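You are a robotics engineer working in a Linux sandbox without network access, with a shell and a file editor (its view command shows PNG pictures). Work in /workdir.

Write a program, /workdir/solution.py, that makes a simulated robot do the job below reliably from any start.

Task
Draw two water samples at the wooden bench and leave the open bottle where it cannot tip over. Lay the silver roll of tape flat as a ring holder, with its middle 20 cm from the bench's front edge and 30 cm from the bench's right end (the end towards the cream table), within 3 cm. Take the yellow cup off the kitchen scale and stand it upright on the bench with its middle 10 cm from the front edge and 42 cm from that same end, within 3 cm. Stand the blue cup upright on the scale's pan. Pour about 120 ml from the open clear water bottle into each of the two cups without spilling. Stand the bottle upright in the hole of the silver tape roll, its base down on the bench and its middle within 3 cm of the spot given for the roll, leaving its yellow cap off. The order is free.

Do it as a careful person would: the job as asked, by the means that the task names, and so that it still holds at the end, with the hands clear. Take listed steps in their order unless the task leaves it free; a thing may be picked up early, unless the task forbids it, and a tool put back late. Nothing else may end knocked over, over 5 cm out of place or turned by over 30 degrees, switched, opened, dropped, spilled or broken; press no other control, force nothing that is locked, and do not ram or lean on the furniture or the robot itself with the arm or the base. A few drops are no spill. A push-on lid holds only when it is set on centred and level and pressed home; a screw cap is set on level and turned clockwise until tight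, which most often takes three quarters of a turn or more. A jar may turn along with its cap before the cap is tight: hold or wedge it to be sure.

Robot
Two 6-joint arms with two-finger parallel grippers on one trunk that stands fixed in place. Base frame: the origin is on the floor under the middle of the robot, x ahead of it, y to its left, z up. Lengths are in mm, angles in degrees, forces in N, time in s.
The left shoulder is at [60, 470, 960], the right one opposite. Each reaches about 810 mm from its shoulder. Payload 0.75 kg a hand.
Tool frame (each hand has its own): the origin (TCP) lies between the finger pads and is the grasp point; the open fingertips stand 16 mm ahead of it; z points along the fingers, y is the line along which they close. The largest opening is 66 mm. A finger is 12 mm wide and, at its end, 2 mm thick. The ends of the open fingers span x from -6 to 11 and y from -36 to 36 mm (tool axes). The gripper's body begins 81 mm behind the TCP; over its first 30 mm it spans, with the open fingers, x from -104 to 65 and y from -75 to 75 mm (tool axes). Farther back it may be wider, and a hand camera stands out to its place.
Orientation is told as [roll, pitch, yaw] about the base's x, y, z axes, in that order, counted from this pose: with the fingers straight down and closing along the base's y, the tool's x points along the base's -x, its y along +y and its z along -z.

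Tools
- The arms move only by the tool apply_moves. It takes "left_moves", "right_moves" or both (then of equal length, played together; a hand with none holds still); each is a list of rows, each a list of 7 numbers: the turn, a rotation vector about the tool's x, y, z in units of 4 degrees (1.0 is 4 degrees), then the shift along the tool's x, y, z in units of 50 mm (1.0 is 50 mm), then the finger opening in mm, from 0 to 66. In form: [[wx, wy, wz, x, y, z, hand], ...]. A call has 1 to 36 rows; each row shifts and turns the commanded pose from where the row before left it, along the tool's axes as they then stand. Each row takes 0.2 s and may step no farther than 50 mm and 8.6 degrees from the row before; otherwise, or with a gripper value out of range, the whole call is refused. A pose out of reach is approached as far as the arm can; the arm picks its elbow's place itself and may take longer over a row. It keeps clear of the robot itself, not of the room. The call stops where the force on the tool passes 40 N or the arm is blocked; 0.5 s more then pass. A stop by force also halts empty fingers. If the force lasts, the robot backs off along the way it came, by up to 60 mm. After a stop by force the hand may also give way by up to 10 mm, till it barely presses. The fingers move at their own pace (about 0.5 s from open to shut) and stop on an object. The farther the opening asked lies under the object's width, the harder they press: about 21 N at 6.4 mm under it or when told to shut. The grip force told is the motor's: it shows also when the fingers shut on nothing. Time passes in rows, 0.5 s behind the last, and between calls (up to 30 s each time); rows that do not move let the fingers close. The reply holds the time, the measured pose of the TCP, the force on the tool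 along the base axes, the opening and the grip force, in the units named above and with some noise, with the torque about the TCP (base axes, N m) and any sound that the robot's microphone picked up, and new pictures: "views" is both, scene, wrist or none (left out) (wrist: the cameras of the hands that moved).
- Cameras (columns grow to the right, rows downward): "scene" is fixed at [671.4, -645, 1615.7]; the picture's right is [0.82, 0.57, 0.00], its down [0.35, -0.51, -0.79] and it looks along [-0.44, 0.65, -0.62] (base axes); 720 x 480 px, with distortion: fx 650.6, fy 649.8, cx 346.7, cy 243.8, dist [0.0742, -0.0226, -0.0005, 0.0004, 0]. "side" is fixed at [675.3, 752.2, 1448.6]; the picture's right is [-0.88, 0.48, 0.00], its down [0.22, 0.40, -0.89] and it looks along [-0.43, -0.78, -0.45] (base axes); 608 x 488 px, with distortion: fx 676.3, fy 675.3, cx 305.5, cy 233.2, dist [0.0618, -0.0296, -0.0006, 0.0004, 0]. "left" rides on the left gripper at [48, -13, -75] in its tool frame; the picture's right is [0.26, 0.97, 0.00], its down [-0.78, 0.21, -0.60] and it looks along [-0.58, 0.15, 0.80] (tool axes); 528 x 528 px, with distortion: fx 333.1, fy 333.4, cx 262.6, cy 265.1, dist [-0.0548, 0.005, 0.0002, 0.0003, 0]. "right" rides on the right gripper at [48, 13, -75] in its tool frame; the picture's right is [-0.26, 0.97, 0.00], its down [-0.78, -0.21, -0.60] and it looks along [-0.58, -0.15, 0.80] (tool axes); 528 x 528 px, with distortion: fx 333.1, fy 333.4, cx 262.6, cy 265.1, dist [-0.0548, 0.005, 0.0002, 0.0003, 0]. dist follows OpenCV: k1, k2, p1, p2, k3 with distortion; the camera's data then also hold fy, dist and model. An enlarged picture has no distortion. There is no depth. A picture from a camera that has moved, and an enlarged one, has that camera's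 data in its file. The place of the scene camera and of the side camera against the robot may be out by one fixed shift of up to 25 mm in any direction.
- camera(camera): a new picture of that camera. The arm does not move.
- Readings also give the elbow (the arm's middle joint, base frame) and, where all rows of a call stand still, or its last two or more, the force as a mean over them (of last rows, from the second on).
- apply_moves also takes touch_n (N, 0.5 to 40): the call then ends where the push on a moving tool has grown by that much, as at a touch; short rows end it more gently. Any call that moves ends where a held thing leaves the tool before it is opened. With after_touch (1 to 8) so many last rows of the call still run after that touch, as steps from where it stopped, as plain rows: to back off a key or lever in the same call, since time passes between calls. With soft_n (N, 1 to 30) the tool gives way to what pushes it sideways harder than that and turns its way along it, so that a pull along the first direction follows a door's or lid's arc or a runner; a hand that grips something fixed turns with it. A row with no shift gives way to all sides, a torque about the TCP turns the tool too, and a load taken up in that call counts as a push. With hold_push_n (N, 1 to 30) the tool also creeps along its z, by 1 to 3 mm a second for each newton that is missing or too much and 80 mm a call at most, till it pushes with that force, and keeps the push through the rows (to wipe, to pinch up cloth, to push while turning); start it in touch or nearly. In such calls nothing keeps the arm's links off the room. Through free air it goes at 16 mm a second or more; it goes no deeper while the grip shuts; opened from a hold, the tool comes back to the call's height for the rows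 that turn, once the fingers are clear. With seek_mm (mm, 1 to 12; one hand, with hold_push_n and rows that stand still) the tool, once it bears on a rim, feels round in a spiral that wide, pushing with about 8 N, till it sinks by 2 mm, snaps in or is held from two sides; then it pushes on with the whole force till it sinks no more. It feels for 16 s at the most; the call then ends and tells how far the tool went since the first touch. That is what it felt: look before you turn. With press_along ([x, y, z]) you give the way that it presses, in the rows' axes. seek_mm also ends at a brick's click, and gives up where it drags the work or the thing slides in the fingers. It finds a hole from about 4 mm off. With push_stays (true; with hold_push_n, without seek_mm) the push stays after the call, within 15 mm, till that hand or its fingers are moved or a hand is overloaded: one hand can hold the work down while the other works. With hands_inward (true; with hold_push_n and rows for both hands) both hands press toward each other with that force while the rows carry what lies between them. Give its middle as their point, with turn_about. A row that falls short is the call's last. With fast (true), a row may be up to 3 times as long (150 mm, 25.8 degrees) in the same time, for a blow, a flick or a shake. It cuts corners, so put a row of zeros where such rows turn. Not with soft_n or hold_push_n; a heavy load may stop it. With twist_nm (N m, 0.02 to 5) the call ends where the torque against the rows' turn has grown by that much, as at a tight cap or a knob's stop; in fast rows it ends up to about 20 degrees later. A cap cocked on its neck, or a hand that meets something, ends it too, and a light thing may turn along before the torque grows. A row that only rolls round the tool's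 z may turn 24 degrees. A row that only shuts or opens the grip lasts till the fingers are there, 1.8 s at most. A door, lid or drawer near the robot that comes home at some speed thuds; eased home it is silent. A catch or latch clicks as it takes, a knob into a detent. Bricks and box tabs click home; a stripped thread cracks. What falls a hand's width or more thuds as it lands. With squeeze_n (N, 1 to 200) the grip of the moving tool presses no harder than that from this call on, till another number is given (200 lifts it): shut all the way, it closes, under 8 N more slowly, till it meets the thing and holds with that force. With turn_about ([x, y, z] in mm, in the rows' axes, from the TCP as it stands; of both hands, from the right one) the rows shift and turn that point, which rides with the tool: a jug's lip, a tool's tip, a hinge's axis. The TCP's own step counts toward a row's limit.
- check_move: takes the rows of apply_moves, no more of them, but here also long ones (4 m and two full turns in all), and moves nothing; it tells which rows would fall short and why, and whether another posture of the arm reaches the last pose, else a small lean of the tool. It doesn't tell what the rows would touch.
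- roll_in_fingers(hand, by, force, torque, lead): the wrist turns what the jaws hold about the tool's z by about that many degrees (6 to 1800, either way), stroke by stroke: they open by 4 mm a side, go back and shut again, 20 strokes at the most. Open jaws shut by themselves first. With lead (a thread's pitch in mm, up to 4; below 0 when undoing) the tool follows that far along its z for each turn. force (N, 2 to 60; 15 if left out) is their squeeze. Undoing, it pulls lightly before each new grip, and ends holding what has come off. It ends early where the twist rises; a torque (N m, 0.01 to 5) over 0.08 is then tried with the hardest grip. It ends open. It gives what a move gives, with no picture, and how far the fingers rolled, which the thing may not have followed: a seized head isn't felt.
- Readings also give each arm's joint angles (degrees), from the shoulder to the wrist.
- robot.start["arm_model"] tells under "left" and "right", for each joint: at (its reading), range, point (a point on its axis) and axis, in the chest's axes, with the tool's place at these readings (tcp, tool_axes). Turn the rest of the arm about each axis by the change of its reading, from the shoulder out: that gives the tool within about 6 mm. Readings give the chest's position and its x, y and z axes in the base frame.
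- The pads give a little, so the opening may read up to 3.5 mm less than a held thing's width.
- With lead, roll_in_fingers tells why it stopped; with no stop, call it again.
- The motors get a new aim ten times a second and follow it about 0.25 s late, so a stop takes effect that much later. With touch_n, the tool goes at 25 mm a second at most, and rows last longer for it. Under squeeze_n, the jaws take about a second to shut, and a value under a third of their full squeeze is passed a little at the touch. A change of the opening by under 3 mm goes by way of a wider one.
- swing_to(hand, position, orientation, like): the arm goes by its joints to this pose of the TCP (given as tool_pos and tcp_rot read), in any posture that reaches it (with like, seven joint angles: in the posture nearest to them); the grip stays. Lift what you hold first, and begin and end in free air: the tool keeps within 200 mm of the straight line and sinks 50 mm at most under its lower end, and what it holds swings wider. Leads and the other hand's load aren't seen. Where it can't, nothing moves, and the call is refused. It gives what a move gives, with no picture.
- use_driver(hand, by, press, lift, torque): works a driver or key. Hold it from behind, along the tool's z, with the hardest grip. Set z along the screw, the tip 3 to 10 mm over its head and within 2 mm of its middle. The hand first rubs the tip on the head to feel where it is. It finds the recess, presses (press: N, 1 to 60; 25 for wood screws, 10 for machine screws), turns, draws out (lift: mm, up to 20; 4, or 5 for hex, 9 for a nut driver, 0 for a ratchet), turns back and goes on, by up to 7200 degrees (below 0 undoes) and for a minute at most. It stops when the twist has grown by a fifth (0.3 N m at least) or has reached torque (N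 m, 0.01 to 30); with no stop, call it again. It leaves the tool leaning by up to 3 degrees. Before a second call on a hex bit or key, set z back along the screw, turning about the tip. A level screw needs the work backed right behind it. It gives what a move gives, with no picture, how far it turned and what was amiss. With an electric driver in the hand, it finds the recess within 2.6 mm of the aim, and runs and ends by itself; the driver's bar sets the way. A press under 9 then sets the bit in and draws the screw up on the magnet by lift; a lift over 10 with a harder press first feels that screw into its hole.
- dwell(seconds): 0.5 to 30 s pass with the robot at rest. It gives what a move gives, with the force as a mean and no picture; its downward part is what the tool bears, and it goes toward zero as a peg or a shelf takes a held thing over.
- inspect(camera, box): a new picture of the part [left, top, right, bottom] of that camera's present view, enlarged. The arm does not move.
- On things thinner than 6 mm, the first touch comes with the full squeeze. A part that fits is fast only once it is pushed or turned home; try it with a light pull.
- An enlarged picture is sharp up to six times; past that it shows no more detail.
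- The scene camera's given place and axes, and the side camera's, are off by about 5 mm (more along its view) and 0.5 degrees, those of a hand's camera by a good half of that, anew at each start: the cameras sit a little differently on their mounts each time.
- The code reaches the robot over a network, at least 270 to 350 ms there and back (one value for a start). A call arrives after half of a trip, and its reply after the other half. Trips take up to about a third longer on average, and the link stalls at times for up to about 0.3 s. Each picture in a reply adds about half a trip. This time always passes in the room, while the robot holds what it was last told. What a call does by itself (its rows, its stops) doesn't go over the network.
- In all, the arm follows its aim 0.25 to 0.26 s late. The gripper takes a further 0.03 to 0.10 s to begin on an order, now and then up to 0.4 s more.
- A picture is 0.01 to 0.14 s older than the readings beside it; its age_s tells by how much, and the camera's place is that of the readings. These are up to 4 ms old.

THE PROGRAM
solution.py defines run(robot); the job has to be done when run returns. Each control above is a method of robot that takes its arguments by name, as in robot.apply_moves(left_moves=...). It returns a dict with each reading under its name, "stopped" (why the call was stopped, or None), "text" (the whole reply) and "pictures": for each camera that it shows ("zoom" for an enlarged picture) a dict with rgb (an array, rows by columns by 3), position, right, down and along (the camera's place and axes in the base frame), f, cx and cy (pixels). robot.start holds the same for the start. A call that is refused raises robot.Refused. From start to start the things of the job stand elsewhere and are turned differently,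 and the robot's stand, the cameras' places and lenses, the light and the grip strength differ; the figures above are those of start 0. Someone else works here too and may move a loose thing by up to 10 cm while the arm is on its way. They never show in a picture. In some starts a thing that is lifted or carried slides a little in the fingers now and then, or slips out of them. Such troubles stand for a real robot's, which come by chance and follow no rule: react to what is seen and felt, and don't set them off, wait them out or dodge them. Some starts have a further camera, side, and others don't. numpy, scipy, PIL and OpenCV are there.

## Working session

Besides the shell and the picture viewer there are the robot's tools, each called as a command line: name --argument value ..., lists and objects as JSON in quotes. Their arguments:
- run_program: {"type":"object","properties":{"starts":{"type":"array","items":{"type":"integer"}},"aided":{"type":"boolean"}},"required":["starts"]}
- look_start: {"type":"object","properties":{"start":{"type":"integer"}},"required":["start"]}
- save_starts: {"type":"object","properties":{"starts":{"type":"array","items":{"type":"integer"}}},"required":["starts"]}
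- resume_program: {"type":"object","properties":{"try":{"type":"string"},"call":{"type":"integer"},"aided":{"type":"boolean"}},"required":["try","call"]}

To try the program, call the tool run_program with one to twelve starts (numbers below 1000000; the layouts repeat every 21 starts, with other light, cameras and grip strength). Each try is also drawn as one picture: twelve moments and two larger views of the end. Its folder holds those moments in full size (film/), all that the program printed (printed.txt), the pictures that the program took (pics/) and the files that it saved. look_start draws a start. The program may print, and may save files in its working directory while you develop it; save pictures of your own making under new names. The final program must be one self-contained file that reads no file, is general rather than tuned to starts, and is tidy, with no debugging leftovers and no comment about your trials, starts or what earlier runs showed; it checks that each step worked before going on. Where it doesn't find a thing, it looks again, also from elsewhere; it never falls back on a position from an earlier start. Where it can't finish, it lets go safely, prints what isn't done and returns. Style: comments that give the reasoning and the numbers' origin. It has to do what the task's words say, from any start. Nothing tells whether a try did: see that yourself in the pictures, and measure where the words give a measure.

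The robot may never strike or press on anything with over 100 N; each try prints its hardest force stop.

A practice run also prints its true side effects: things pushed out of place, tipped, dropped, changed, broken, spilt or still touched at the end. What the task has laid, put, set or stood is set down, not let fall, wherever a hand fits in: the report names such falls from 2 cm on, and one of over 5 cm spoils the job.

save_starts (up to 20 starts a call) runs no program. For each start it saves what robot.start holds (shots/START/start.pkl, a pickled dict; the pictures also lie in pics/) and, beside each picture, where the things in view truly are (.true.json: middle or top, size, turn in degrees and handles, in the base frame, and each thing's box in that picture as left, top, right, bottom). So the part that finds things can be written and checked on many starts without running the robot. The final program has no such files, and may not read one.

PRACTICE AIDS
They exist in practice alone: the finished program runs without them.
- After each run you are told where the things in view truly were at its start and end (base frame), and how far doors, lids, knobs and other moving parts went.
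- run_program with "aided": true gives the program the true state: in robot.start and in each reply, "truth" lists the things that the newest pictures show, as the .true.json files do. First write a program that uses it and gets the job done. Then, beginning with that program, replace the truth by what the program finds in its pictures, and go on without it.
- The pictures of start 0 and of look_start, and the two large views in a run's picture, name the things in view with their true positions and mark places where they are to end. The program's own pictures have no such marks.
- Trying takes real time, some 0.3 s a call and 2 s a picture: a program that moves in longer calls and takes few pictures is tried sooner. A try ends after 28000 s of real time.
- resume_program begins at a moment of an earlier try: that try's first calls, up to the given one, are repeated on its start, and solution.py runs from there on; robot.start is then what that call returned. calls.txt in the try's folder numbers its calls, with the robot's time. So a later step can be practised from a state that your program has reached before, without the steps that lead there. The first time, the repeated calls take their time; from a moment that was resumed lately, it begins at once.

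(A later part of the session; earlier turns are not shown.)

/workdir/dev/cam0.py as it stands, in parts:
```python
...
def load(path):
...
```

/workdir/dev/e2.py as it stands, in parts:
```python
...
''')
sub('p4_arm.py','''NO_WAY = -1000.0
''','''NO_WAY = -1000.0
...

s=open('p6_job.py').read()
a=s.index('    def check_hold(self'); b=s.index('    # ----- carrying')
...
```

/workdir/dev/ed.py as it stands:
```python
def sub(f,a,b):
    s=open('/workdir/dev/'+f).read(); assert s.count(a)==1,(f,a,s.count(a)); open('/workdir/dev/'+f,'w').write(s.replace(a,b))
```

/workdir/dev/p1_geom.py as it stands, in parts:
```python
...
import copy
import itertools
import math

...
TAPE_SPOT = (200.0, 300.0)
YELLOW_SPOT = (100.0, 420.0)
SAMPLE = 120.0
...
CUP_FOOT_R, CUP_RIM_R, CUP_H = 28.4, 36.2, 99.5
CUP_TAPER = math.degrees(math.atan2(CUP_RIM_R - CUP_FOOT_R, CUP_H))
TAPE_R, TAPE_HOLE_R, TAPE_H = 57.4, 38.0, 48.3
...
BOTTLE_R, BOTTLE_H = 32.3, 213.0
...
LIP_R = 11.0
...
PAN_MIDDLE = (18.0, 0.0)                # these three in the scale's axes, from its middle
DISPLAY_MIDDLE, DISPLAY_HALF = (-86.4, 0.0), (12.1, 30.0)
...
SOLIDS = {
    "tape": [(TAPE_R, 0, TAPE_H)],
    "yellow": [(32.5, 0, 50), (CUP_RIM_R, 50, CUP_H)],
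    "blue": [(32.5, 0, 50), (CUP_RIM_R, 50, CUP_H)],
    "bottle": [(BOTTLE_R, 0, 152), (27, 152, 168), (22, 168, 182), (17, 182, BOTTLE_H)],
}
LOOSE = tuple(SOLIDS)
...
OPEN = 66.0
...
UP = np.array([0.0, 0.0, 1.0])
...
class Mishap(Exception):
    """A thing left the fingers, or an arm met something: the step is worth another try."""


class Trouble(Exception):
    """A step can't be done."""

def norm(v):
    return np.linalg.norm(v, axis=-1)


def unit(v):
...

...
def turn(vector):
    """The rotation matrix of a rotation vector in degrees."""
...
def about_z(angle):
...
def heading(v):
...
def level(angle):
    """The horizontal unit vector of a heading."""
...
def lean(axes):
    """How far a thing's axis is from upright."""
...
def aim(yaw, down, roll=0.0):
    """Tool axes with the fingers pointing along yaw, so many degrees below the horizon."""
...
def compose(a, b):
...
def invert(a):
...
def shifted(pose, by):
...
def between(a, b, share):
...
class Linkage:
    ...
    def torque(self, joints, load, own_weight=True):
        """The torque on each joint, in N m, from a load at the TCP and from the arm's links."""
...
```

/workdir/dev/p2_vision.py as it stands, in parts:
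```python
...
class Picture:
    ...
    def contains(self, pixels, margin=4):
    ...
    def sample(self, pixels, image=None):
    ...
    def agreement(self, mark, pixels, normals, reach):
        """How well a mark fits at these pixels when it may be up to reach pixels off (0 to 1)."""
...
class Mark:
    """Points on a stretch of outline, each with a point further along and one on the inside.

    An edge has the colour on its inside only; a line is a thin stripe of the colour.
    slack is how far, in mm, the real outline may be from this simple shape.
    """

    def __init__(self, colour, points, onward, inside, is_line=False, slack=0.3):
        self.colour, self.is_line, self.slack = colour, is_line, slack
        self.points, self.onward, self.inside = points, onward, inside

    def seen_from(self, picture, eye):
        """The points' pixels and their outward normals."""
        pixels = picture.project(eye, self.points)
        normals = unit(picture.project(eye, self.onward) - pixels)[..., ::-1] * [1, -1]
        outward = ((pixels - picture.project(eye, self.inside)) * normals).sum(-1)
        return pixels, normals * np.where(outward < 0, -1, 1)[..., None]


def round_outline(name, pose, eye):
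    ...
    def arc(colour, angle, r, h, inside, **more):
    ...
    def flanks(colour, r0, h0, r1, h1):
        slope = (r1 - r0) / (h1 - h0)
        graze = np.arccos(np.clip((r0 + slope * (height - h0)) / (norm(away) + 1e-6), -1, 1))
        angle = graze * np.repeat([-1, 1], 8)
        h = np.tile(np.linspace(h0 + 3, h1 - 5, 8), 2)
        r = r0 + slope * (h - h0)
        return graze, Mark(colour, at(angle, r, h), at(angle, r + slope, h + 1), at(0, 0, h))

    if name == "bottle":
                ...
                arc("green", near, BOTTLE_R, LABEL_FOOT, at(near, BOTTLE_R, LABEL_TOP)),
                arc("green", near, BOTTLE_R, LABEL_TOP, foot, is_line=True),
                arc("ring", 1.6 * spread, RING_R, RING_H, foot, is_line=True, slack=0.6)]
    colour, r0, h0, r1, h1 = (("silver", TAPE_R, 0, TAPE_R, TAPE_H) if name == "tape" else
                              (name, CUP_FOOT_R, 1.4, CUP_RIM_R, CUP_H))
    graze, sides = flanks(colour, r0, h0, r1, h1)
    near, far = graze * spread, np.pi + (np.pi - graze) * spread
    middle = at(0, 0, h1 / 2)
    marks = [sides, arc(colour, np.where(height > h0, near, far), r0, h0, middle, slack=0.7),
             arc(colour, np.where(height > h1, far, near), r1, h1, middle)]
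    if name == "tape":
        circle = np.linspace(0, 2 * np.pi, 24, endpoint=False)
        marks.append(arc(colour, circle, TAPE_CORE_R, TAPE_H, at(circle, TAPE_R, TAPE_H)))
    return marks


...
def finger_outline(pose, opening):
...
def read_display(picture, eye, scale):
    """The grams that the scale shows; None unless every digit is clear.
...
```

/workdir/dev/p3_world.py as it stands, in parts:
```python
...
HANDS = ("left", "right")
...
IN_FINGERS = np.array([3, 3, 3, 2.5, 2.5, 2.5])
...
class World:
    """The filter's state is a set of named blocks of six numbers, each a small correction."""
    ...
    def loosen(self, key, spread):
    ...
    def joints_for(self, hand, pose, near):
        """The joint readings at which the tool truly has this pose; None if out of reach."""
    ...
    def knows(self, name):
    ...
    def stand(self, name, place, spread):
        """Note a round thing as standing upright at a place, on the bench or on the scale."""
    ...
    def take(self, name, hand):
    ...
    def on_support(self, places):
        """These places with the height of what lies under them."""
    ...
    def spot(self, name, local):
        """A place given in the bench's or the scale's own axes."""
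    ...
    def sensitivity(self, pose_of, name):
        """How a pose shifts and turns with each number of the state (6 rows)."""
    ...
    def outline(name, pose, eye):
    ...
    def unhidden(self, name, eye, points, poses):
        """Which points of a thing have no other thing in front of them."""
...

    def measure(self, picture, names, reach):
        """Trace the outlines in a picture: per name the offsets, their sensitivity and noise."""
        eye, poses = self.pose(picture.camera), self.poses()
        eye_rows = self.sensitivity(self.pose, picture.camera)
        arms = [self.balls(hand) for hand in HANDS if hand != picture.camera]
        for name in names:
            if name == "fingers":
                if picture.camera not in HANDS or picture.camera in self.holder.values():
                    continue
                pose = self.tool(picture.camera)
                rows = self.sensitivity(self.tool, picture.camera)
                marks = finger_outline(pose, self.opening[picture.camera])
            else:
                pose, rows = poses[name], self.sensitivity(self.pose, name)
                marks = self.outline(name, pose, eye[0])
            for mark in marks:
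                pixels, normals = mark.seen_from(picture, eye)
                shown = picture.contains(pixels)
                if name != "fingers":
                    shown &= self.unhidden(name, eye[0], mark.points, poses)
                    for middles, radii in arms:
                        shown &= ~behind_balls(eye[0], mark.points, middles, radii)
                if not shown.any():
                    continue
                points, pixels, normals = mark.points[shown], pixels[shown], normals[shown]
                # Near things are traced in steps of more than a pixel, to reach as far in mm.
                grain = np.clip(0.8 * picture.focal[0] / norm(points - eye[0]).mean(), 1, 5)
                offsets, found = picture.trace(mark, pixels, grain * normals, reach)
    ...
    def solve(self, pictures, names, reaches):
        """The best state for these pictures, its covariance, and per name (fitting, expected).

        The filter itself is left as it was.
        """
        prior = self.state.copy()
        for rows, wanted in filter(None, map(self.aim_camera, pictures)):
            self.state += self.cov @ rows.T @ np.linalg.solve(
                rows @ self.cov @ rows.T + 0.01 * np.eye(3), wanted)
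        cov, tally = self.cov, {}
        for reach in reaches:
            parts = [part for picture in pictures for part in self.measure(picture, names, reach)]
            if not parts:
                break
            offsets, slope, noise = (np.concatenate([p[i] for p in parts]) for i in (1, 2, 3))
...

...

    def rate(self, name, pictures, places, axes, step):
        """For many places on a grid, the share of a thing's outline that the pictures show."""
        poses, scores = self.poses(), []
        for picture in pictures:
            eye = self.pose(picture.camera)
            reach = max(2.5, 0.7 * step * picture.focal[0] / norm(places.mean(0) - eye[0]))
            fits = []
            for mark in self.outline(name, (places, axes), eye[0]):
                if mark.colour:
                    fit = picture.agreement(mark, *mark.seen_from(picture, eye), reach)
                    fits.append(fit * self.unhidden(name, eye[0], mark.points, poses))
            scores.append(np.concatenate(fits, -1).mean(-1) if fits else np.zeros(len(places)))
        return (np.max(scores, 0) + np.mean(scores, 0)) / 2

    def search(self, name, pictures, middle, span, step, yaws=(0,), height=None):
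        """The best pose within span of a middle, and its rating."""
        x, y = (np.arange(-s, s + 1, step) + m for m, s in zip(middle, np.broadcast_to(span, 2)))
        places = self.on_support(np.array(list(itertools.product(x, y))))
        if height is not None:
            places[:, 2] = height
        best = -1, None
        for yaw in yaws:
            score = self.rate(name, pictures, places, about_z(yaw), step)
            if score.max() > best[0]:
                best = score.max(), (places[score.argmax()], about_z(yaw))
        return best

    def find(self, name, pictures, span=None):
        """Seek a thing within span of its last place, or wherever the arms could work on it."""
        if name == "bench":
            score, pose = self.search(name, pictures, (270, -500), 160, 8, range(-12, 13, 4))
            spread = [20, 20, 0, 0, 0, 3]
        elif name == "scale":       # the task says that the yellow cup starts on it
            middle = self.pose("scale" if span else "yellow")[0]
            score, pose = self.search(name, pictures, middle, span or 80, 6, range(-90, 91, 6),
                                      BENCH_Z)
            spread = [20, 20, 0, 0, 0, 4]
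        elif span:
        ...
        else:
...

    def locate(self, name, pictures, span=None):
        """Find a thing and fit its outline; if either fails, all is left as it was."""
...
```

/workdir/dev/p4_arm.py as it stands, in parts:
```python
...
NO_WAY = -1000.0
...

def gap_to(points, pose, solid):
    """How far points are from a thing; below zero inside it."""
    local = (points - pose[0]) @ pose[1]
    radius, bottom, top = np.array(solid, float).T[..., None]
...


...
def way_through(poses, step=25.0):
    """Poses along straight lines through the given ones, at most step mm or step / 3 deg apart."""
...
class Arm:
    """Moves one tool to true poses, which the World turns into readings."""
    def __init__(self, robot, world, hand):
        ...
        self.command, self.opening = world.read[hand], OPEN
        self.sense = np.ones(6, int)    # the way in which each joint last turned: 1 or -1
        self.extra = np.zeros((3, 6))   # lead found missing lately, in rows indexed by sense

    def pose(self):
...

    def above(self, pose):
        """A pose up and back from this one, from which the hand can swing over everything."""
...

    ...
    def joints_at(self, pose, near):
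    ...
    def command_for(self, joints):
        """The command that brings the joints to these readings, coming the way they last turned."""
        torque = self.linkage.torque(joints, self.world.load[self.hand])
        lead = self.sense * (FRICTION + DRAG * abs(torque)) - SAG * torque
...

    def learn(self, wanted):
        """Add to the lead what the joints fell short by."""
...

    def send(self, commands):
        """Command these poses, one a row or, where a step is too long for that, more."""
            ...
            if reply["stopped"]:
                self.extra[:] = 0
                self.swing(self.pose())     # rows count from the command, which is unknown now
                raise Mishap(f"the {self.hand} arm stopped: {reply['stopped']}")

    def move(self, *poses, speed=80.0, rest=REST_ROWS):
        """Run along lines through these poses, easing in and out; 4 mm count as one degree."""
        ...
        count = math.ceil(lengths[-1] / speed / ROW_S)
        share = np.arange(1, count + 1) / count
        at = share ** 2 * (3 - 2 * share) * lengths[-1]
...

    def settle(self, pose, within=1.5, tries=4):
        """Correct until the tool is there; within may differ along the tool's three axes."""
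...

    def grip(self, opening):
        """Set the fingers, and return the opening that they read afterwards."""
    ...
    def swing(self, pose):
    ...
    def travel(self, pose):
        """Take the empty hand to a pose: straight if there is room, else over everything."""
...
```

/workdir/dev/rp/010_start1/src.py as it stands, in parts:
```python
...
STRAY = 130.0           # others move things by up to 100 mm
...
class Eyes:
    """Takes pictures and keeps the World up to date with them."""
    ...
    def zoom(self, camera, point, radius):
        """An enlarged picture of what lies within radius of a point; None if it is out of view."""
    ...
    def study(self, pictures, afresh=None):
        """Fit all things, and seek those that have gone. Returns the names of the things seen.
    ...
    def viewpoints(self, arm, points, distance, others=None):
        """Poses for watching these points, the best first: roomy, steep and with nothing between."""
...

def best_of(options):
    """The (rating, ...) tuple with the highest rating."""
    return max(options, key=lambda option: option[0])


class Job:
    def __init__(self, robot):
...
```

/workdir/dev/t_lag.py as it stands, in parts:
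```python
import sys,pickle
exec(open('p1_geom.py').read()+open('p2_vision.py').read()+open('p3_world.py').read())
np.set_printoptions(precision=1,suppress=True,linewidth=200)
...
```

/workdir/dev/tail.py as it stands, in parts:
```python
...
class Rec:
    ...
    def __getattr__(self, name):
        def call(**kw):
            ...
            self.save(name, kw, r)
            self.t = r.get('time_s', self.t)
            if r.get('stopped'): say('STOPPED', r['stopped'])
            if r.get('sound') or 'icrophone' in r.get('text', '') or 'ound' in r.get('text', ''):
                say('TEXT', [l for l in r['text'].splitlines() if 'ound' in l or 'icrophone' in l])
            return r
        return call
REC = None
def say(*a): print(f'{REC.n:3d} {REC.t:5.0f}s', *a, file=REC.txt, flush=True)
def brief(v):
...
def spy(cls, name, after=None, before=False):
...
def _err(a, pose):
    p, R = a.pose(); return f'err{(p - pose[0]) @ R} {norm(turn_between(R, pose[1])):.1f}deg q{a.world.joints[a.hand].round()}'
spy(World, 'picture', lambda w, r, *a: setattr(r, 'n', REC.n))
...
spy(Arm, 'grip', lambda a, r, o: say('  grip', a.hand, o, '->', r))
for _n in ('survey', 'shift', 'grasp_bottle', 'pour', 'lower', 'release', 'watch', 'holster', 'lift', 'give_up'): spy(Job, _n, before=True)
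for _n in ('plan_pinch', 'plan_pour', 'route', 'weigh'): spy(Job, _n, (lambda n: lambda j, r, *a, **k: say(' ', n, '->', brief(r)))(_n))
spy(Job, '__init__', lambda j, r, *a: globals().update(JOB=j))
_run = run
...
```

```bash
cd /workdir/dev; cat > e3.py <<'EOF'
import sys; sys.path.insert(0,'/workdir/dev')
from ed import sub
def cut(f,a,b,new):
    s=open(f).read(); i=s.index(a); j=s.index(b,i) if b else len(s); open(f,'w').write(s[:i]+new+s[j:])
# ---- marks that shrink to a point
sub('p2_vision.py','''    slack is how far, in mm, the real outline may be from this simple shape.
    """

    def __init__(self, colour, points, onward, inside, is_line=False, slack=0.3):
        self.colour, self.is_line, self.slack = colour, is_line, slack
        self.points, self.onward, self.inside = points, onward, inside
''','''    slack is how far, in mm, the real outline may be from this simple shape.
    """

    def __init__(self, colour, points, onward, inside, is_line=False, slack=0.3, valid=True):
        self.colour, self.is_line, self.slack = colour, is_line, slack
        self.points, self.onward, self.inside = points, onward, inside
        self.valid = np.broadcast_to(valid, points.shape[:-1])
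''')
sub('p2_vision.py','''        return graze, Mark(colour, at(angle, r, h), at(angle, r + slope, h + 1), at(0, 0, h))
''','''        return graze, Mark(colour, at(angle, r, h), at(angle, r + slope, h + 1), at(0, 0, h),
                           valid=graze > 0.5)   # from straight above the wall is out of sight
''')
sub('p2_vision.py','''    marks = [sides, arc(colour, np.where(height > h0, near, far), r0, h0, middle, slack=0.7),
''','''    marks = [sides,
             arc(colour, np.where(height > h0, near, far), r0, h0, middle, slack=0.7,
                 valid=graze > 0.5),
''')
sub('p3_world.py','''                shown = picture.contains(pixels)
                if name != "fingers":
''','''                shown = picture.contains(pixels) & mark.valid
                if name != "fingers" and shown.any():
''')
sub('p3_world.py','''    def measure(self, picture, names, reach):''','''    def measure(self, picture, names, reach, sensitivity):''')
sub('p3_world.py','''        eye_rows = self.sensitivity(self.pose, picture.camera)
        arms''','''        eye_rows = sensitivity(self.pose, picture.camera)
        arms''')
sub('p3_world.py','''                pose = self.tool(picture.camera)
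                rows = self.sensitivity(self.tool, picture.camera)
                marks = finger_outline(pose, self.opening[picture.camera])
            else:
                pose, rows = poses[name], self.sensitivity(self.pose, name)
''','''                pose, rows = self.tool(picture.camera), sensitivity(self.tool, picture.camera)
                marks = finger_outline(pose, self.opening[picture.camera])
            else:
                pose, rows = poses[name], sensitivity(self.pose, name)
''')
sub('p3_world.py','''        cov, tally = self.cov, {}
        for reach in reaches:
            parts = [part for picture in pictures for part in self.measure(picture, names, reach)]
''','''        cov, tally, sensitivity = self.cov, {}, functools.cache(self.sensitivity)
        for reach in reaches:
            parts = [part for picture in pictures
                     for part in self.measure(picture, names, reach, sensitivity)]
''')
sub('p1_geom.py','import itertools\n','import functools\nimport itertools\n')
cut('p3_world.py','    def rate(self','    def find(self','''    def rate(self, name, pictures, places, axes, step):
        """For places a step apart, the share of a thing's outline that the pictures show."""
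        poses, scores = self.poses(), []
        top = places.mean(0) + (SOLIDS[name][-1][2] if name in SOLIDS else 0) * UP
        for picture in pictures:
            eye = self.pose(picture.camera)
            reach = np.clip(0.7 * step * picture.focal[0] / norm(top - eye[0]), 2.5, 12)
            total, count = np.zeros(len(places)), 1e-9
            for mark in self.outline(name, (places, axes), eye[0]):
                if mark.colour:
                    fit = picture.agreement(mark, *mark.seen_from(picture, eye), reach)
                    shown = mark.valid & self.unhidden(name, eye[0], mark.points, poses)
                    total, count = total + (fit * shown).sum(-1), count + mark.valid.sum(-1)
            scores.append(total / count)
        return (np.max(scores, 0) + np.mean(scores, 0)) / 2

    def search(self, name, pictures, middle, span, step, yaws=(0,), height=None):
        """The rating and the pose of the best place within span of a middle."""
        def best_near(middle, span, step, yaw, count):
            x, y = (m + np.arange(-s, s + 0.1, step) for m, s in zip(middle, span * np.ones(2)))
            places = self.on_support(list(itertools.product(x, y)))
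            if height is not None:
                places[:, 2] = height
            scores = self.rate(name, pictures, places, about_z(yaw), step)
            for _ in range(count):
                best = scores.argmax()
                yield scores[best], places[best], yaw
                scores[norm(places - places[best]) < 3 * step] = -1

        # The grid is coarse enough to underrate the true place, so the best few are refined.
        peaks = [peak for yaw in yaws for peak in best_near(middle, span, step, yaw, 5)]
        peaks = sorted(peaks, key=lambda peak: -peak[0])[:5]
        score, place, yaw = best_of([next(best_near(place, step, step / 2, yaw, 1))
                                     for _, place, yaw in peaks])
        return score, (place, about_z(yaw))

''')
sub('p6_job.py','''def best_of(options):
    """The (rating, ...) tuple with the highest rating."""
    return max(options, key=lambda option: option[0])


''','')
sub('p1_geom.py','''def norm(v):''','''def best_of(options):
    """The (rating, ...) tuple with the highest rating."""
    return max(options, key=lambda option: option[0])


def norm(v):''')
sub('p1_geom.py','''    """A thing left the fingers, or an arm met something: the step is worth another try."""
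''','''    """A hand lost a thing, missed it or was stopped: the step is worth another try."""

    def __init__(self, hand, words):
        super().__init__(words)
        self.hand = hand
''')
# ---- arm
cut('p4_arm.py','SAG = ','\n\ndef gap_to','''SAG = np.array([0, 0.165, 0.095, 0.3, 0.25, 0])             # degrees per N m of weight
FRICTION = np.array([0.14, 0.52, 0.28, 0.3, 0.22, 0.26])    # degrees, the way the joint turns
DRAG = np.array([0, 0.058, 0.02, 0, 0, 0])                  # more of that per N m
LOAD_COUNTS = 1.6       # a load makes the arm sag this much more than its own weight does
# Reversing a heavy joint jolts the arm, which is not worth it for less than this many degrees.
TRIFLE = np.array([0.04, 0.13, 0.1, 0.1, 0.08, 0.08])
''')
sub('p4_arm.py','''        self.sense = np.ones(6, int)    # the way in which each joint last turned: 1 or -1
        self.extra = np.zeros((3, 6))   # lead found missing lately, in rows indexed by sense
''','''        self.sense = np.zeros(6, int)   # the way in which each joint last turned: 1 or -1
        self.extra = np.zeros((3, 6))   # lead found missing lately, in rows indexed by sense
''')
sub('p4_arm.py','self.linkage.torque(joints, self.world.load[self.hand])','self.linkage.torque(joints, LOAD_COUNTS * self.world.load[self.hand])')
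cut('p4_arm.py','    def learn(self','    def send(self','')
sub('p4_arm.py','''                self.extra[:] = 0
                self.swing(self.pose())     # rows count from the command, which is unknown now
                raise Mishap(f"the {self.hand} arm stopped: {reply['stopped']}")
''','''                self.command = self.world.read[self.hand]   # a stop makes the reading the command
                self.extra[:] = 0
                raise Mishap(self.hand, reply["stopped"])
''')
cut('p4_arm.py','        share = np.arange(1, count + 1) / count','    def settle(self','''        share = np.minimum(np.arange(1, count + 1 + rest) / count, 1)
        at = share ** 2 * (3 - 2 * share) * lengths[-1]
        commands, turned_at, sense = [], path[0], self.sense
        for joints in np.transpose([np.interp(at, lengths, angles) for angles in zip(*path)]):
            change = np.where(abs(joints - turned_at) > TRIFLE, joints - turned_at, 0)
            turned_at = turned_at + change
            sense = np.where(change, np.sign(change), sense).astype(int)
            self.sense += np.sign(sense - self.sense)   # a reversal takes two rows
            self.extra *= np.exp(-abs(change) / 30)
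            commands.append(self.command_for(joints))
        self.send(commands)
        if rest:    # what the joints that moved fell short by is added to their lead
            short = path[-1] - self.joints_at(self.pose(), path[-1][3])
            self.extra[self.sense, range(6)] += short * (turned_at != path[0])
            self.extra = self.extra.clip(-1.5, 1.5)

''')
sub('p4_arm.py','''    def above(self, pose):''','''    def ease(self, pose):
        """A rating of the posture, up to 0.

        The joints' friction shows as force on the tool, the more so the straighter the elbow and
        the wrist are; with both nearly straight it can set off the force stop by itself.
        """
        joints = self.world.joints_for(self.hand, pose, 0)
        if joints is None:
            return NO_WAY
        return min(joints[2] - 72, 0) / 3 + min(abs(joints[4]) - 20, 0) / 2

    def above(self, pose):''')
EOF
python3 e3.py
cat > p6_job.py <<'EOF'
# ---------------------------------------------------------------------------------------------
# Handling the things
# ---------------------------------------------------------------------------------------------
HAND_FOR = {"tape": "right", "bottle": "right", "yellow": "left", "blue": "left"}
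TITLE = {"tape": "roll", "bottle": "bottle", "yellow": "yellow cup", "blue": "blue cup",
         "scale": "scale", "bench": "bench's corner"}
GRAMS = {"tape": 250.0, "yellow": 45.0, "blue": 45.0, "bottle": 430.0}  # as they make an arm sag
LIFT = 16.0             # things are carried this low, so that one that slips has not far to fall
OVER_ROLL = TAPE_H + 12
HOVER = 75.0            # from this far above its grasp a hand's camera has the thing in view

# The roll and the cups are wider than the fingers open, so they are pinched by their wall:
# the wall's radius and height there, its lean, and the opening to go in with.
PINCH = {"tape": ((TAPE_R + TAPE_HOLE_R) / 2, TAPE_H - 14, 0.0, 48.0),
         "yellow": (CUP_RIM_R - 1.5, CUP_H - 7, CUP_TAPER, 36.0),
         "blue": (CUP_RIM_R - 1.5, CUP_H - 7, CUP_TAPER, 36.0)}

# The bottle is held from the side near its weight's middle, high enough for the hand's camera,
# which hangs 65 mm under the fingers, to pass over the roll.
BOTTLE_GRIP_H = 102.0


def pinch_pose(name, place, side, yaw, down):
    """The tool astride a thing's wall, on the left (side 1) or the right (side -1) of it."""
    radius, height, taper, _ = PINCH[name]
    # Slanting fingers trail behind their tips; this centres them on the curved wall.
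    ahead = 9 * math.cos(math.radians(down)) * level(yaw)
    return (place + side * radius * level(yaw + 90) + ahead + height * UP,
            turn(-side * taper * level(yaw)) @ aim(yaw, down))


def widest(name):
    return max(radius for radius, _, _ in SOLIDS[name])


class Handler:
    """Grasps, carries and sets down the four loose things, looking before and after."""

    def __init__(self, robot):
        self.world = World(robot.start)
        self.eyes = Eyes(robot, self.world)
        self.arms = {hand: Arm(robot, self.world, hand) for hand in HANDS}
        self.arm_for = {name: self.arms[hand] for name, hand in HAND_FOR.items()}
        self.grams = dict(GRAMS)
        self.engaged = {}   # the thing that a hand's fingers are around, shut on it or not

    def place_of(self, name):
        return self.world.pose(name)[0]

    def bottle_in_roll(self):
        offset = self.place_of("bottle") - self.place_of("tape")
        return norm(offset[:2]) < TAPE_HOLE_R and offset[2] < TAPE_H

    # ----- looking ---------------------------------------------------------------------------

    def sight(self, arm, name):
        """Find a standing thing afresh, from here or, failing that, from further off."""
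        eyes, place = self.eyes, self.place_of(name)
        if name in eyes.study(eyes.take([arm.hand]), afresh=name):
            return
        for pose in eyes.viewpoints(arm, place + [[0, 0, 230.0]], 200)[::4][:3]:
            arm.travel(pose)
            if name in eyes.study(eyes.take([arm.hand], place, 260), afresh=name):
                return
        raise Trouble(f"the {TITLE[name]} is not to be seen standing anywhere near its place")

    def check_hold(self, name, hands=None):
        """Measure anew how a thing sits in the fingers; a Mishap if it has left them."""
        world, hand = self.world, HAND_FOR[name]
        pictures = self.eyes.take(hands or [hand],
                                  self.place_of(name) + SOLIDS[name][-1][2] / 2 * UP)
        world.loosen(name, IN_FINGERS)
        if name not in self.eyes.study(pictures):
            world.loosen(name, 3 * IN_FINGERS)
            if name not in world.fit(pictures, [name], (30, 20, 12, 8, 5, 3, 3))[0]:
                world.locate(name, pictures, STRAY)
        foot = self.place_of(name)
        if foot[2] - world.on_support(foot)[2] < 4:
            world.stand(name, foot, 5)
            raise Mishap(hand, f"the {TITLE[name]} has slipped")

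    # ----- grasping --------------------------------------------------------------------------

    def plan_pinch(self, name, goal):
        """The steepest pinch that has room both here and at the goal: side, down and yaw."""
        arm = self.arm_for[name]

        def best_yaw(place, side, down):
            options = []
            for off in range(-90, 91, 15):
                pose = pinch_pose(name, place, side, arm.bearing(place) + off, down)
                room = arm.room([shifted(pose, HOVER * UP), pose], touching=[name])
                options.append((min(room, 15) - abs(off) / 30, arm.bearing(place) + off))
            return best_of(options)

        plans = []
        for down, side in itertools.product((88, 75, 66, 58, 50, 42), (1, -1)):
            if plans and best_of(plans)[0] > 15 + down / 5:
                break
            (here, yaw), (there, _) = (best_yaw(place, side, down)
                                       for place in (self.place_of(name), goal))
            plans.append((min(here, there) + down / 5, min(here, there), side, down, yaw))
        _, room, *plan = best_of(plans)
        if room < 0:
            raise Trouble(f"there is no room to move the {TITLE[name]}")
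        return plan

    def pinch(self, name, goal):
        arm = self.arm_for[name]
        side, down, yaw = self.plan_pinch(name, goal)
        arm.travel(shifted(pinch_pose(name, self.place_of(name), side, yaw, down), HOVER * UP))
        self.sight(arm, name)
        grasp = pinch_pose(name, self.place_of(name), side, yaw, down)
        if norm(arm.pose()[0] - grasp[0] - HOVER * UP) > 20:
            raise Mishap(arm.hand, f"the {TITLE[name]} is not where it was")
        self.engaged[arm.hand] = name
        arm.opening = PINCH[name][3]
        arm.move(shifted(grasp, 40 * UP), speed=60)
        arm.settle(shifted(grasp, 40 * UP), 2.5, 2)
        arm.move(grasp, speed=40)
        arm.settle(grasp, (2.5, 1.2, 2.5), 3)
        arm.grip(0)

    def bottle_way(self, yaw, down):
        """The tool's poses toward the bottle: looking, with its tips just short of it, holding."""
        grasp = self.place_of("bottle") + BOTTLE_GRIP_H * UP, aim(yaw, down)
        return shifted(grasp, 25 * UP - 110 * level(yaw)), shifted(grasp, -38 * level(yaw)), grasp

    def grasp_bottle(self):
        """The fingers open only 2 mm wider than the bottle, so they are centred from close by."""
        arm, options = self.arm_for["bottle"], []
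        for off, down in itertools.product(range(-40, 41, 8), (4, 12, 20)):
            yaw = arm.bearing(self.place_of("bottle")) + off
            room = arm.room(self.bottle_way(yaw, down), touching=["bottle"])
            options.append((min(room, 12) - abs(off) / 8 - down / 8, room, yaw, down))
        _, room, yaw, down = best_of(options)
        if room < 0:
            raise Trouble("there is no room to grasp the bottle")
        arm.travel(self.bottle_way(yaw, down)[0])
        self.sight(arm, "bottle")
        if norm(arm.pose()[0] - self.bottle_way(yaw, down)[0][0]) > 20:
            raise Mishap(arm.hand, "the bottle is not where it was")
        arm.move(self.bottle_way(yaw, down)[1], speed=50)
        self.sight(arm, "bottle")
        self.engaged[arm.hand] = "bottle"
        _, near, grasp = self.bottle_way(yaw, down)
        if norm(arm.pose()[0] - near[0]) > 15:
            raise Mishap(arm.hand, "the bottle is not where it was")
        arm.settle(near, (3, 0.5, 3), 6)
        halfway = between(near, grasp, 0.35)
        arm.move(halfway, speed=25)
        arm.settle(halfway, (3, 0.5, 4), 4)
        arm.move(grasp, speed=20)
        arm.settle(grasp, (3, 1.5, 2), 2)
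        if arm.grip(0) < 2 * BOTTLE_R - 8:      # the pads and the bottle give by 5 mm
            raise Mishap(arm.hand, "the fingers have missed the bottle")

    def grasp(self, name, goal=None):
        """See to it that a thing is in its hand."""
        hand = HAND_FOR[name]
        if self.engaged.get(hand) != name:
            self.release(hand)
            if name == "bottle":
                self.grasp_bottle()
            else:
                self.pinch(name, goal)
        if name not in self.world.holder:
            self.world.take(name, hand)

    def release(self, hand):
        """Open the fingers and draw them off: upward from a wall, backward from the bottle."""
        arm, name = self.arms[hand], self.engaged.get(hand)
        if not name:
            return
        self.rest(name)
        arm.grip(PINCH[name][3] if name in PINCH else OPEN)
        here = arm.pose()
        if name in PINCH:
            arm.move(shifted(here, HOVER * UP), speed=50)
        else:
            back = -level(heading(here[1][:, 2]))
            arm.move(shifted(here, 40 * back), speed=25, rest=0)
            arm.move(shifted(here, 100 * back + 25 * UP), speed=60)
        del self.engaged[hand]
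        arm.grip(OPEN)
        self.sight(arm, name)

    # ----- carrying --------------------------------------------------------------------------

    def tool_for(self, name, place, yaw=None):
        """The tool's pose that has the held thing upright at a place.

        yaw is the heading of the hand; without it the hand turns as little as may be.
        """
        local, tool = self.world.local(name), self.arm_for[name].pose()[1]
        axes = tool @ local[1]
        righting = turn(unit(np.cross(axes[:, 2], UP)) * lean(axes))
        if yaw is not None:
            righting = about_z(yaw + 90 - heading((righting @ tool)[:, 1])) @ righting
        return compose((place, righting @ axes), invert(local))

    def best_yaw(self, name, place):
        """The heading that leaves the hand the most room to set a thing down and draw off."""
        arm, options = self.arm_for[name], []
        touching = ["tape"] if norm(place - self.place_of("tape")) < TAPE_HOLE_R else []
        for off in range(-88, 89, 8):
            low = self.tool_for(name, place + 15 * UP, arm.bearing(place) + off)
            room = arm.room([shifted(low, (HOVER - 15) * UP), low], touching=touching)
            options.append((min(room, 15) + arm.ease(low) / 2 - abs(off) / 12, off))
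        return arm.bearing(place) + best_of(options)[1]

    def route(self, arm, end):
        """The lowest and straightest way with room for the held thing from here to a pose."""
        here, near = arm.pose(), self.world.joints[arm.hand][3]
        across = unit(np.cross(UP, end[0] - here[0]))
        options = []
        for higher, aside in itertools.product((0, 20, 50, 110), (0, 40, -40, 80, -80, 130, -130)):
            height = max(here[0][2], end[0][2]) + higher
            a, b = (shifted(pose, (height - pose[0][2]) * UP) for pose in (here, end))
            way = [a, shifted(between(a, b, 0.5), aside * across), b]
            room = arm.room(way, near, planning=False)
            options.append((min(room, 10) - higher / 25 - abs(aside) / 60, room, way + [end]))
            if options[0][0] >= 10:
                break
        _, room, way = best_of(options)
        if room < 2:
            raise Trouble("there is no free way for what the hand holds")
        return way

    def lift(self, name):
        """Raise a held thing off its support, and see that it has come along."""
        arm, foot = self.arm_for[name], self.place_of(name)
        height = OVER_ROLL if name == "bottle" and self.bottle_in_roll() else LIFT
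        rise = self.world.on_support(foot)[2] + height - foot[2]
        if rise > 4:
            self.world.load[arm.hand] = self.grams[name]
            raised = shifted(arm.pose(), rise * UP)
            arm.move(raised, speed=25)
            arm.settle(raised, 3, 2)
            self.check_hold(name)

    def carry(self, name, end, hands=None):
        """Take a held thing to a pose of the tool. end() gives it, anew after each look."""
        arm = self.arm_for[name]
        self.lift(name)
        arm.move(*self.route(arm, end()), speed=50)
        self.check_hold(name, hands)
        arm.settle(end(), 2.5, 3)

    def rest(self, name):
        """Note that a thing stands on its support again, which now bears its weight."""
        if name in self.world.holder:
            self.world.stand(name, self.place_of(name), 3)
        self.world.load[HAND_FOR[name]] = 0.0
        self.arm_for[name].extra[:] = 0     # what the arm fell short by was the support's doing

    def lower(self, name, place):
        arm = self.arm_for[name]
        arm.move(self.tool_for(name, place + 3 * UP), speed=25)
        down = self.tool_for(name, place - 2 * UP)      # 2 mm for the error in its height
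        arm.move(down, speed=12)
        if arm.pose()[0][2] > down[0][2] + 1:
            arm.move(shifted(arm.pose(), (down[0] - arm.pose()[0]) * UP), speed=12)
        if self.place_of(name)[2] > place[2] + 8:
            raise Mishap(arm.hand, f"the {TITLE[name]} has come down on something")
        self.rest(name)

    def put(self, name, place):
        """Move a thing to a place and let go of it."""
        self.grasp(name, place)
        yaw = self.best_yaw(name, place)
        self.carry(name, lambda: self.tool_for(name, place + LIFT * UP, yaw))
        self.lower(name, place)
        self.release(HAND_FOR[name])

    def recover(self, hand):
        """After a mishap: keep a thing that is still well held, upright; else draw the hand off."""
        arm, name = self.arms[hand], self.engaged.get(hand)
        if name in self.world.holder and self.world.load[hand]:
            arm.move((arm.pose()[0] + LIFT * UP, self.tool_for(name, np.zeros(3))[1]), speed=40)
            self.check_hold(name)
        else:
            self.release(hand)
EOF
cat > p7_job.py <<'EOF'
# ---------------------------------------------------------------------------------------------
# The job
# ---------------------------------------------------------------------------------------------
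NEAR_ENOUGH = 15.0      # of the 30 mm allowed; the rest covers the error in seeing and the hole
MOST_STEPS = 30         # the job has seven; the others are for mishaps

# Pouring is a roll of the wrist alone, which the arm does smoothly. At its end the lip is short
# of the cup's middle, so that the stream has the far half to land in, and a little above the rim.
LIP_SHORT, LIP_ABOVE = 12.0, 21.0
FIRST_DROP, GRAMS_PER_DEGREE = 77.5, 20.0   # read off the scale while tilting the full bottle
DRY_TILT, MOST_TILT = 62.0, 99.0

# Places from which the hands survey the bench before anything is known: (hand, TCP, yaw). The
# fingers point down and stay above the bottle's height.
SURVEY = [("right", (330, -330, 1190), 45), ("left", (340, 270, 1190), -45),
          ("right", (360, -380, 1190), -120), ("right", (380, -200, 1200), 20),
          ("left", (300, 150, 1200), -70), ("right", (300, -470, 1200), -150),
          ("right", (400, -420, 1200), 60), ("left", (420, 380, 1200), -60),
          ("right", (450, -300, 1200), -100)]
WANTED = ("yellow", "scale", "blue", "tape", "bottle", "bench")


class Job(Handler):
    def __init__(self, robot):
        super().__init__(robot)
        self.home = dict(self.world.read)
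        self.empty = {}             # what the scale showed before each cup was filled
        self.filled = set()
        self.brim = FIRST_DROP      # the tilt at which the water stands at the lip
        self.lookouts = []          # further poses from which the left hand could watch

    def goal(self, name):
        if name == "blue":
            return self.world.spot("scale", PAN_MIDDLE)
        return self.world.spot("bench", YELLOW_SPOT if name == "yellow" else TAPE_SPOT)

    def survey(self):
        """Find everything, and let each hand look often enough to learn its joints' errors."""
        world, eyes = self.world, self.eyes

        def seek(pictures, names):
            for name in names:
                if not world.knows(name) and (name != "scale" or world.knows("yellow")):
                    world.locate(name, pictures)

        for hand in HANDS:
            world.fit([eyes.first[hand]], ["fingers"])
        seek([eyes.first[camera] for camera in eyes.fixed], WANTED[:4])
        for count, (hand, place, yaw) in enumerate(SURVEY, 1):
            self.arms[hand].swing((np.array(place, float), aim(yaw, 88)))
            pictures = eyes.take([hand])
            eyes.study(pictures)
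            seek(pictures, WANTED if yaw < -90 else WANTED[:5])
            if count >= 3 and all(map(world.knows, WANTED)):
                return
        raise Trouble("could not find the " + ", the ".join(
            TITLE[name] for name in WANTED if not world.knows(name)))

    # ----- placing ---------------------------------------------------------------------------

    def free_spot(self, name):
        """The nearest place between the job's spots where a thing is in nobody's way."""
        world = self.world
        taken = [(self.place_of(other), widest(other)) for other in LOOSE if other != name]
        taken += [(self.goal(other), widest(other)) for other in ("tape", "yellow")]
        taken += [(world.spot("scale", (x, y)), 40) for x in (-70, 0, 70) for y in (-45, 45)]
        spots = [world.spot("bench", local)
                 for local in itertools.product(range(60, 300, 20), range(160, 470, 20))]
        return max(spots, key=lambda spot: (
            min(45, *(norm(spot - place) - radius - widest(name) for place, radius in taken))
            - norm(spot - self.place_of(name)) / 20))

    def bring(self, name, place):
        """One step toward having a thing at a place; what is in the way goes first."""
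        for other in LOOSE:
            gap = min(norm((self.place_of(other) - at)[:2]) - widest(other) - widest(name)
                      for at in (place, self.place_of(name)))
            if other != name and gap < 4:
                return self.put(other, self.free_spot(other))
        if "bottle" in self.world.holder:
            if name == "tape":
                return self.put("bottle", self.free_spot("bottle"))
            return self.holster()
        return self.put(name, place)

    def watch(self, points, others, distance):
        """Bring the left hand's camera to where it sees these points while the right hand works."""
        left = self.arms["left"]
        self.lookouts = self.eyes.viewpoints(left, np.array(points), distance, others + [None])[::3]
        if self.lookouts:
            left.travel(self.lookouts.pop(0))

    def holster(self):
        """Lower the bottle through the roll's hole onto the bench. The fingers stay shut."""
        right = self.arms["right"]
        self.grasp("bottle")
        hole = self.place_of("tape")
        yaw = self.best_yaw("bottle", hole)

        def over_hole(height=OVER_ROLL):
            return self.tool_for("bottle", self.place_of("tape") + height * UP, yaw)

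        rim = [hole + TAPE_H * UP + 50 * level(a) for a in range(0, 360, 45)]
        self.watch(rim + [hole + 130 * UP],
                   way_through([right.pose(), over_hole(), over_hole(0)], 60), 280)
        self.carry("bottle", over_hole, HANDS)
        if not self.is_placed("tape"):
            return
        right.settle(over_hole(), 1.2)
        right.move(over_hole(TAPE_H - 18), speed=20)
        self.check_hold("bottle", HANDS)
        if not self.bottle_in_roll():
            raise Mishap("right", "the bottle has not gone into the hole")
        self.lower("bottle", self.place_of("tape"))

    # ----- pouring ---------------------------------------------------------------------------

    def weigh(self):
        """The grams on the scale's display, read by the left hand's camera."""
        world = self.world
        for tries in range(1, 13):
            picture = self.eyes.zoom("left", world.spot("scale", DISPLAY_MIDDLE), 60)
            if picture:
                world.fit([picture], ["scale"], (8, 4, 3))
                grams = read_display(picture, world.pose("left"), world.pose("scale"))
                if grams is not None:
                    return grams
            if tries % 3 == 0 and self.lookouts:
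                self.arms["left"].travel(self.lookouts.pop(0))
                self.eyes.study(self.eyes.take(["left"]))
        raise Trouble("the scale's display can't be read")

    def lip(self, tool):
        """The lowest point of the tilted bottle's mouth, at this pose of the tool."""
        foot, axes = compose(tool, self.world.local("bottle"))
        return foot + BOTTLE_H * axes[:, 2] - LIP_R * UP

    def pouring_pose(self, cup, yaw, tilt):
        """The tool's pose with the bottle tilted by a roll toward the left of yaw."""
        upright = self.tool_for("bottle", np.zeros(3), yaw)[1]
        last = np.zeros(3), upright @ about_z(-self.brim - SAMPLE / GRAMS_PER_DEGREE)
        lip = self.place_of(cup) + (CUP_H + LIP_ABOVE) * UP - LIP_SHORT * level(yaw + 90)
        return lip - self.lip(last), upright @ about_z(-tilt)

    def pouring_way(self, cup, yaw):
        return [self.pouring_pose(cup, yaw, tilt) for tilt in np.linspace(0, self.brim + 8, 9)]

    def plan_pour(self, cup):
        """The heading of the hand that gives the most room and the easiest posture."""
        right, options = self.arms["right"], []
        bearing = right.bearing(self.place_of(cup))
        for yaw in bearing + np.arange(-40, 31, 4):
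            way = self.pouring_way(cup, yaw)
            room = right.room(way, others=[self.home["left"]])
            options.append((min(room, 14) + right.ease(way[0]), room, yaw))
        _, room, yaw = best_of(options)
        if room < 3:
            raise Trouble(f"there is no room to pour into the {TITLE[cup]}")
        return yaw

    def pour(self, cup):
        """Fill a cup on the scale, tilting in small steps until the display shows the sample."""
        right, world = self.arms["right"], self.world
        if norm(self.place_of(cup) - self.goal("blue")) > 45:
            return self.bring(cup, self.goal("blue"))
        self.grasp("bottle")
        yaw = self.plan_pour(cup)
        display = [world.spot("scale", np.add(DISPLAY_MIDDLE, np.multiply(DISPLAY_HALF, corner)))
                   + UP for corner in itertools.product((-1, 1), repeat=2)]
        self.watch(display + [self.place_of(cup) + (CUP_H + 25) * UP] * 2,
                   self.pouring_way(cup, yaw)[::2], 230)
        self.sight(self.arms["left"], cup)
        if cup not in self.empty:
            self.empty[cup] = self.weigh()
        self.carry("bottle", lambda: self.pouring_pose(cup, yaw, 0), HANDS)
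        right.move(self.pouring_pose(cup, yaw, DRY_TILT))
        self.check_hold("bottle", HANDS)
        right.settle(self.pouring_pose(cup, yaw, DRY_TILT), 3)

        def tilt():
            return lean(world.pose("bottle")[1])

        def roll(by, speed):
            place, axes = right.pose()
            right.move((place, axes @ about_z(-by)), speed=speed)

        roll(self.brim - 2 - tilt(), 30)
        while True:
            # These pictures also give the water the two seconds that it needs to come to rest.
            if "bottle" not in world.fit(self.eyes.take(HANDS), ["bottle", cup], (5, 3))[0]:
                self.check_hold("bottle", HANDS)
            poured = self.weigh() - self.empty[cup]
            if poured > SAMPLE - 5:
                break
            if tilt() > MOST_TILT:
                raise Trouble("the bottle has run dry")
            planned = self.pouring_pose(cup, yaw, tilt())
            if norm(planned[0] - right.pose()[0]) > 8:     # the bottle has slid in the fingers
                right.move((planned[0], right.pose()[1]), speed=20)
            roll(np.clip(0.8 * (SAMPLE - poured) / GRAMS_PER_DEGREE, 0.4, 3), 12)
        self.filled.add(cup)
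        self.brim = tilt()
        roll(-tilt(), 70)
        poured = self.weigh() - self.empty[cup]
        self.grams[cup] += poured
        self.grams["bottle"] -= poured
        print(f"The {TITLE[cup]} holds {poured} ml.")
        return None

    # ----- the whole -------------------------------------------------------------------------

    def is_placed(self, name):
        if name in self.world.holder or not all(map(self.world.knows, WANTED)):
            return False
        if name == "bottle":
            return self.is_placed("tape") and self.bottle_in_roll()
        return norm(self.place_of(name) - self.goal(name)) < NEAR_ENOUGH

    def withdraw(self):
        """Take the hands away, and look whether everything stands where it should."""
        for hand in HANDS:
            self.release(hand)
        for hand in HANDS:
            self.arms[hand].travel(self.home[hand])
        self.eyes.study(self.eyes.take([], self.world.spot("bench", (170, 420)), 280))

    def undone(self):
        """What is left to do, in order: (words, a step toward it)."""
        def placing(name, words):
            return self.is_placed(name), words, lambda: self.bring(name, self.goal(name))

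        def filling(cup):
            return cup in self.filled, f"fill the {TITLE[cup]}", lambda: self.pour(cup)

        clear = all(norm(self.arms[hand].pose()[0] - self.home[hand][0]) < 40 for hand in HANDS)
        items = [placing("tape", "lay the roll at its spot"), filling("yellow"),
                 placing("yellow", "stand the yellow cup at its spot"),
                 placing("blue", "stand the blue cup on the scale"), filling("blue"),
                 (self.is_placed("bottle"), "stand the bottle in the roll", self.holster),
                 (clear, "take the hands clear", self.withdraw)]
        return [(words, step) for done, words, step in items if not done]

    def work(self):
        self.survey()
        upset = None
        for _ in range(MOST_STEPS):
            if not self.undone():
                return
            try:
                if upset:
                    self.recover(upset)
                    upset = None
                else:
                    self.undone()[0][1]()
            except Mishap as mishap:
                print(f"Trying again: {mishap}")
                upset = mishap.hand
        raise Trouble("too many mishaps")


def run(robot):
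    job = Job(robot)
    job.work()
    print("Done.")
EOF
python3 - <<'EOF'
import sys; sys.path.insert(0,'/workdir/dev')
from ed import sub
sub('tail.py',"('survey', 'shift', 'grasp_bottle', 'pour', 'lower', 'release', 'watch', 'holster', 'lift', 'give_up')","('survey', 'put', 'pinch', 'grasp_bottle', 'pour', 'lower', 'release', 'holster', 'recover', 'withdraw', 'give_up')")
sub('tail.py',"('plan_pinch', 'plan_pour', 'route', 'weigh')","('plan_pinch', 'plan_pour', 'best_yaw', 'route', 'weigh')")
sub('tail.py',"            self.t = r.get('time_s', self.t)\n","            self.t = r.get('time_s', self.t)\n            for h in HANDS:\n                if h + '_ft_force' in r: FORCE[h] = norm(np.array(r[h + '_ft_force']))\n")
sub('tail.py',"REC = None\n","REC = None; FORCE = {}\n")
sub('tail.py',"q{a.world.joints[a.hand].round()}'","q{a.world.joints[a.hand].round().astype(int)} F{FORCE.get(a.hand, 0):.0f}'")
sub('tail.py',"spy(Job, '__init__'","spy(Mishap, '__init__', lambda m, r, h, words: say('MISHAP', h, words))\nspy(Job, '__init__'")
EOF
python3 build.py; time python3 replay.py 010_start1 12; cut -c1-150 rp/010_start1/log.txt
```

```text
1870 lines
  0     0s >> survey
  0     0s   fit [left] seen fingers  
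  0     0s   fit [right] seen fingers  
  0     0s   search yellow 0.57 [514. 102. 918.]
  0     0s   fit [scene,side] seen yellow yellow=[507.7 115.3 918. ] 
  0     0s   search scale 0.44 [508.7 116.3 900. ]
  0     0s   fit [scene,side] seen scale scale=[508.1 113.9 900. ] 
  0     0s   search blue 0.56 [349.  84. 900.]
  0     0s   fit [scene,side] seen blue blue=[347.7  83.3 900. ] 
  0     0s   search tape 0.77 [ 370. -189.  900.]
  0     0s   fit [scene,side] seen tape tape=[ 370.1 -186.5  900. ] 
  2    13s   swing right [ 330. -330. 1190.]y45d88 err[-0.5  0.7 -0.5] 0.2deg q[ 27  -6  72   1 113 -18] F15
  3    13s   fit [right] seen tape,yellow  
  3    13s   search bottle 0.41 [553. -24. 900.]
  3    13s   fit [right] seen bottle bottle=[553.8 -23.  900. ] 
  5    19s   swing left [ 340.  270. 1190.]y-45d88 err[-0.3 -1.1  0.5] 0.3deg q[ 36   2  62   0 114 -10] F19
  6    19s   fit [left] seen yellow,blue,bottle,scale  
  8    25s   swing right [ 360. -380. 1190.]y-120d88 err[ 0.4  1.1 -0.5] 0.3deg q[ 18  -2  67  -3 117 135] F16
  9    25s   fit [right] seen   
  9    25s   search bench 0.31 [ 298. -448.  900.]
  9    25s   fit [right] seen bench bench=[ 299.9 -448.5  900. ] 
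  9    25s >> put tape [ 498.5 -147.6  900. ]
  9    25s >> release right
  9    25s >> pinch tape [ 498.5 -147.6  900. ]
  9    25s   plan_pinch -> [-1,88,44.09]
 11    40s   move right [ 394. -212. 1009.]y44d88 err[-2.3  1.4 -1.9] 0.6deg q[38 12 84 -1 82 -8] F13
 12    40s   fit [right] seen bottle  
 12    40s   search tape 0.62 [ 365.6 -174.2  900. ]
 12    40s   fit [right] seen tape tape=[ 366.1 -174.3  900. ] 
 12    40s END cpu 19 tape[ 366.1 -174.3  900. ] yellow[499.2 124.5 918. ] blue[341.6  92.8 900. ] bottle[549.8 -18.7 900. ] scale[501.7 123.8 900. ] 
 12    40s left mount [-1.3  0.8 -1.5 -0.   0.2 -0. ] off [-0.8  0.9 -2.   1.7  2.4 -0.3] give [0. 0. 0. 0. 0. 0.] base [ 0.5 -0.1  0.6 -0.   0.   0. 
 12    40s right mount [-2.3 -1.7  0.8 -0.1  0.1  0.2] off [-0.3  0.5 -1.1  1.1 -0.3  1.9] give [0. 0. 0. 0. 0. 0.] base [-0.3 -0.3 -0.9  0.1  0.  -0.
real	0m17.610s
user	0m19.149s
sys	0m0.880s
```

```bash
cd /workdir/dev; ls p[0-9]*; wc -l p[0-9]*.py | tail -1; cat t_init.py | head -30
```

```text
p1_geom.py
p2_vision.py
p3_world.py
p4_arm.py
p5_eyes.py
p6_job.py
p7_job.py
 1743 total
import sys,pickle,json,time
exec(open('p1_geom.py').read()+open('p2_vision.py').read()+open('p3_world.py').read())
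np.set_printoptions(precision=1,suppress=True,linewidth=200)
def truth(s):
    T=json.load(open(f'/workdir/shots/{s%21}/pics/000_scene.true.json'))['things']; o={}
    for t in T:
        n={'duct tape':'tape','full water bottle':'bottle'}.get(t['name'])
        if t['name']=='plastic cup': n='blue' if t['centre'][2]<960 else 'yellow'
        if n: o[n]=np.array([*t['centre'][:2],t['foot_top_z'][0]])
    o['scale']=o['yellow']+[2,0,-18]; o['bench']=o['yellow']-[200,570,18]; return o
if __name__=='__main__':
  for s in range(int(sys.argv[1]),int(sys.argv[2])):
    st=pickle.load(open(f'/workdir/shots/{s}/start.pkl','rb')); T=truth(s); t0=time.time()
    for cam in('scene','side'):
        w=World(st); pic=w.picture(cam,st['pictures'][cam]); o=[]
        for n in('yellow','blue','tape','bottle'):
            sc,p=w.search(n,[pic],(450,-50),(260,400),6,height=918 if n=='yellow' else None); e=norm(p[0]-T[n]); o.append(f"{n} {sc:.2f} {e:3.0f}"+('!' if e>45 else ' '))
            if sc>.3: w.put(n,p,STANDING)
        if w.knows('yellow'):
            sc,p=w.search('scale',[pic],w.pose('yellow')[0],80,6,range(-90,91,6),900); e=norm(p[0]-T['scale']); o.append(f"scale {sc:.2f} {e:3.0f} y{heading(p[1][:,0]):.0f}"+('!' if e>45 else ' '))
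        print(s,cam[:2],' '.join(o),f'{time.time()-t0:.0f}s')
```

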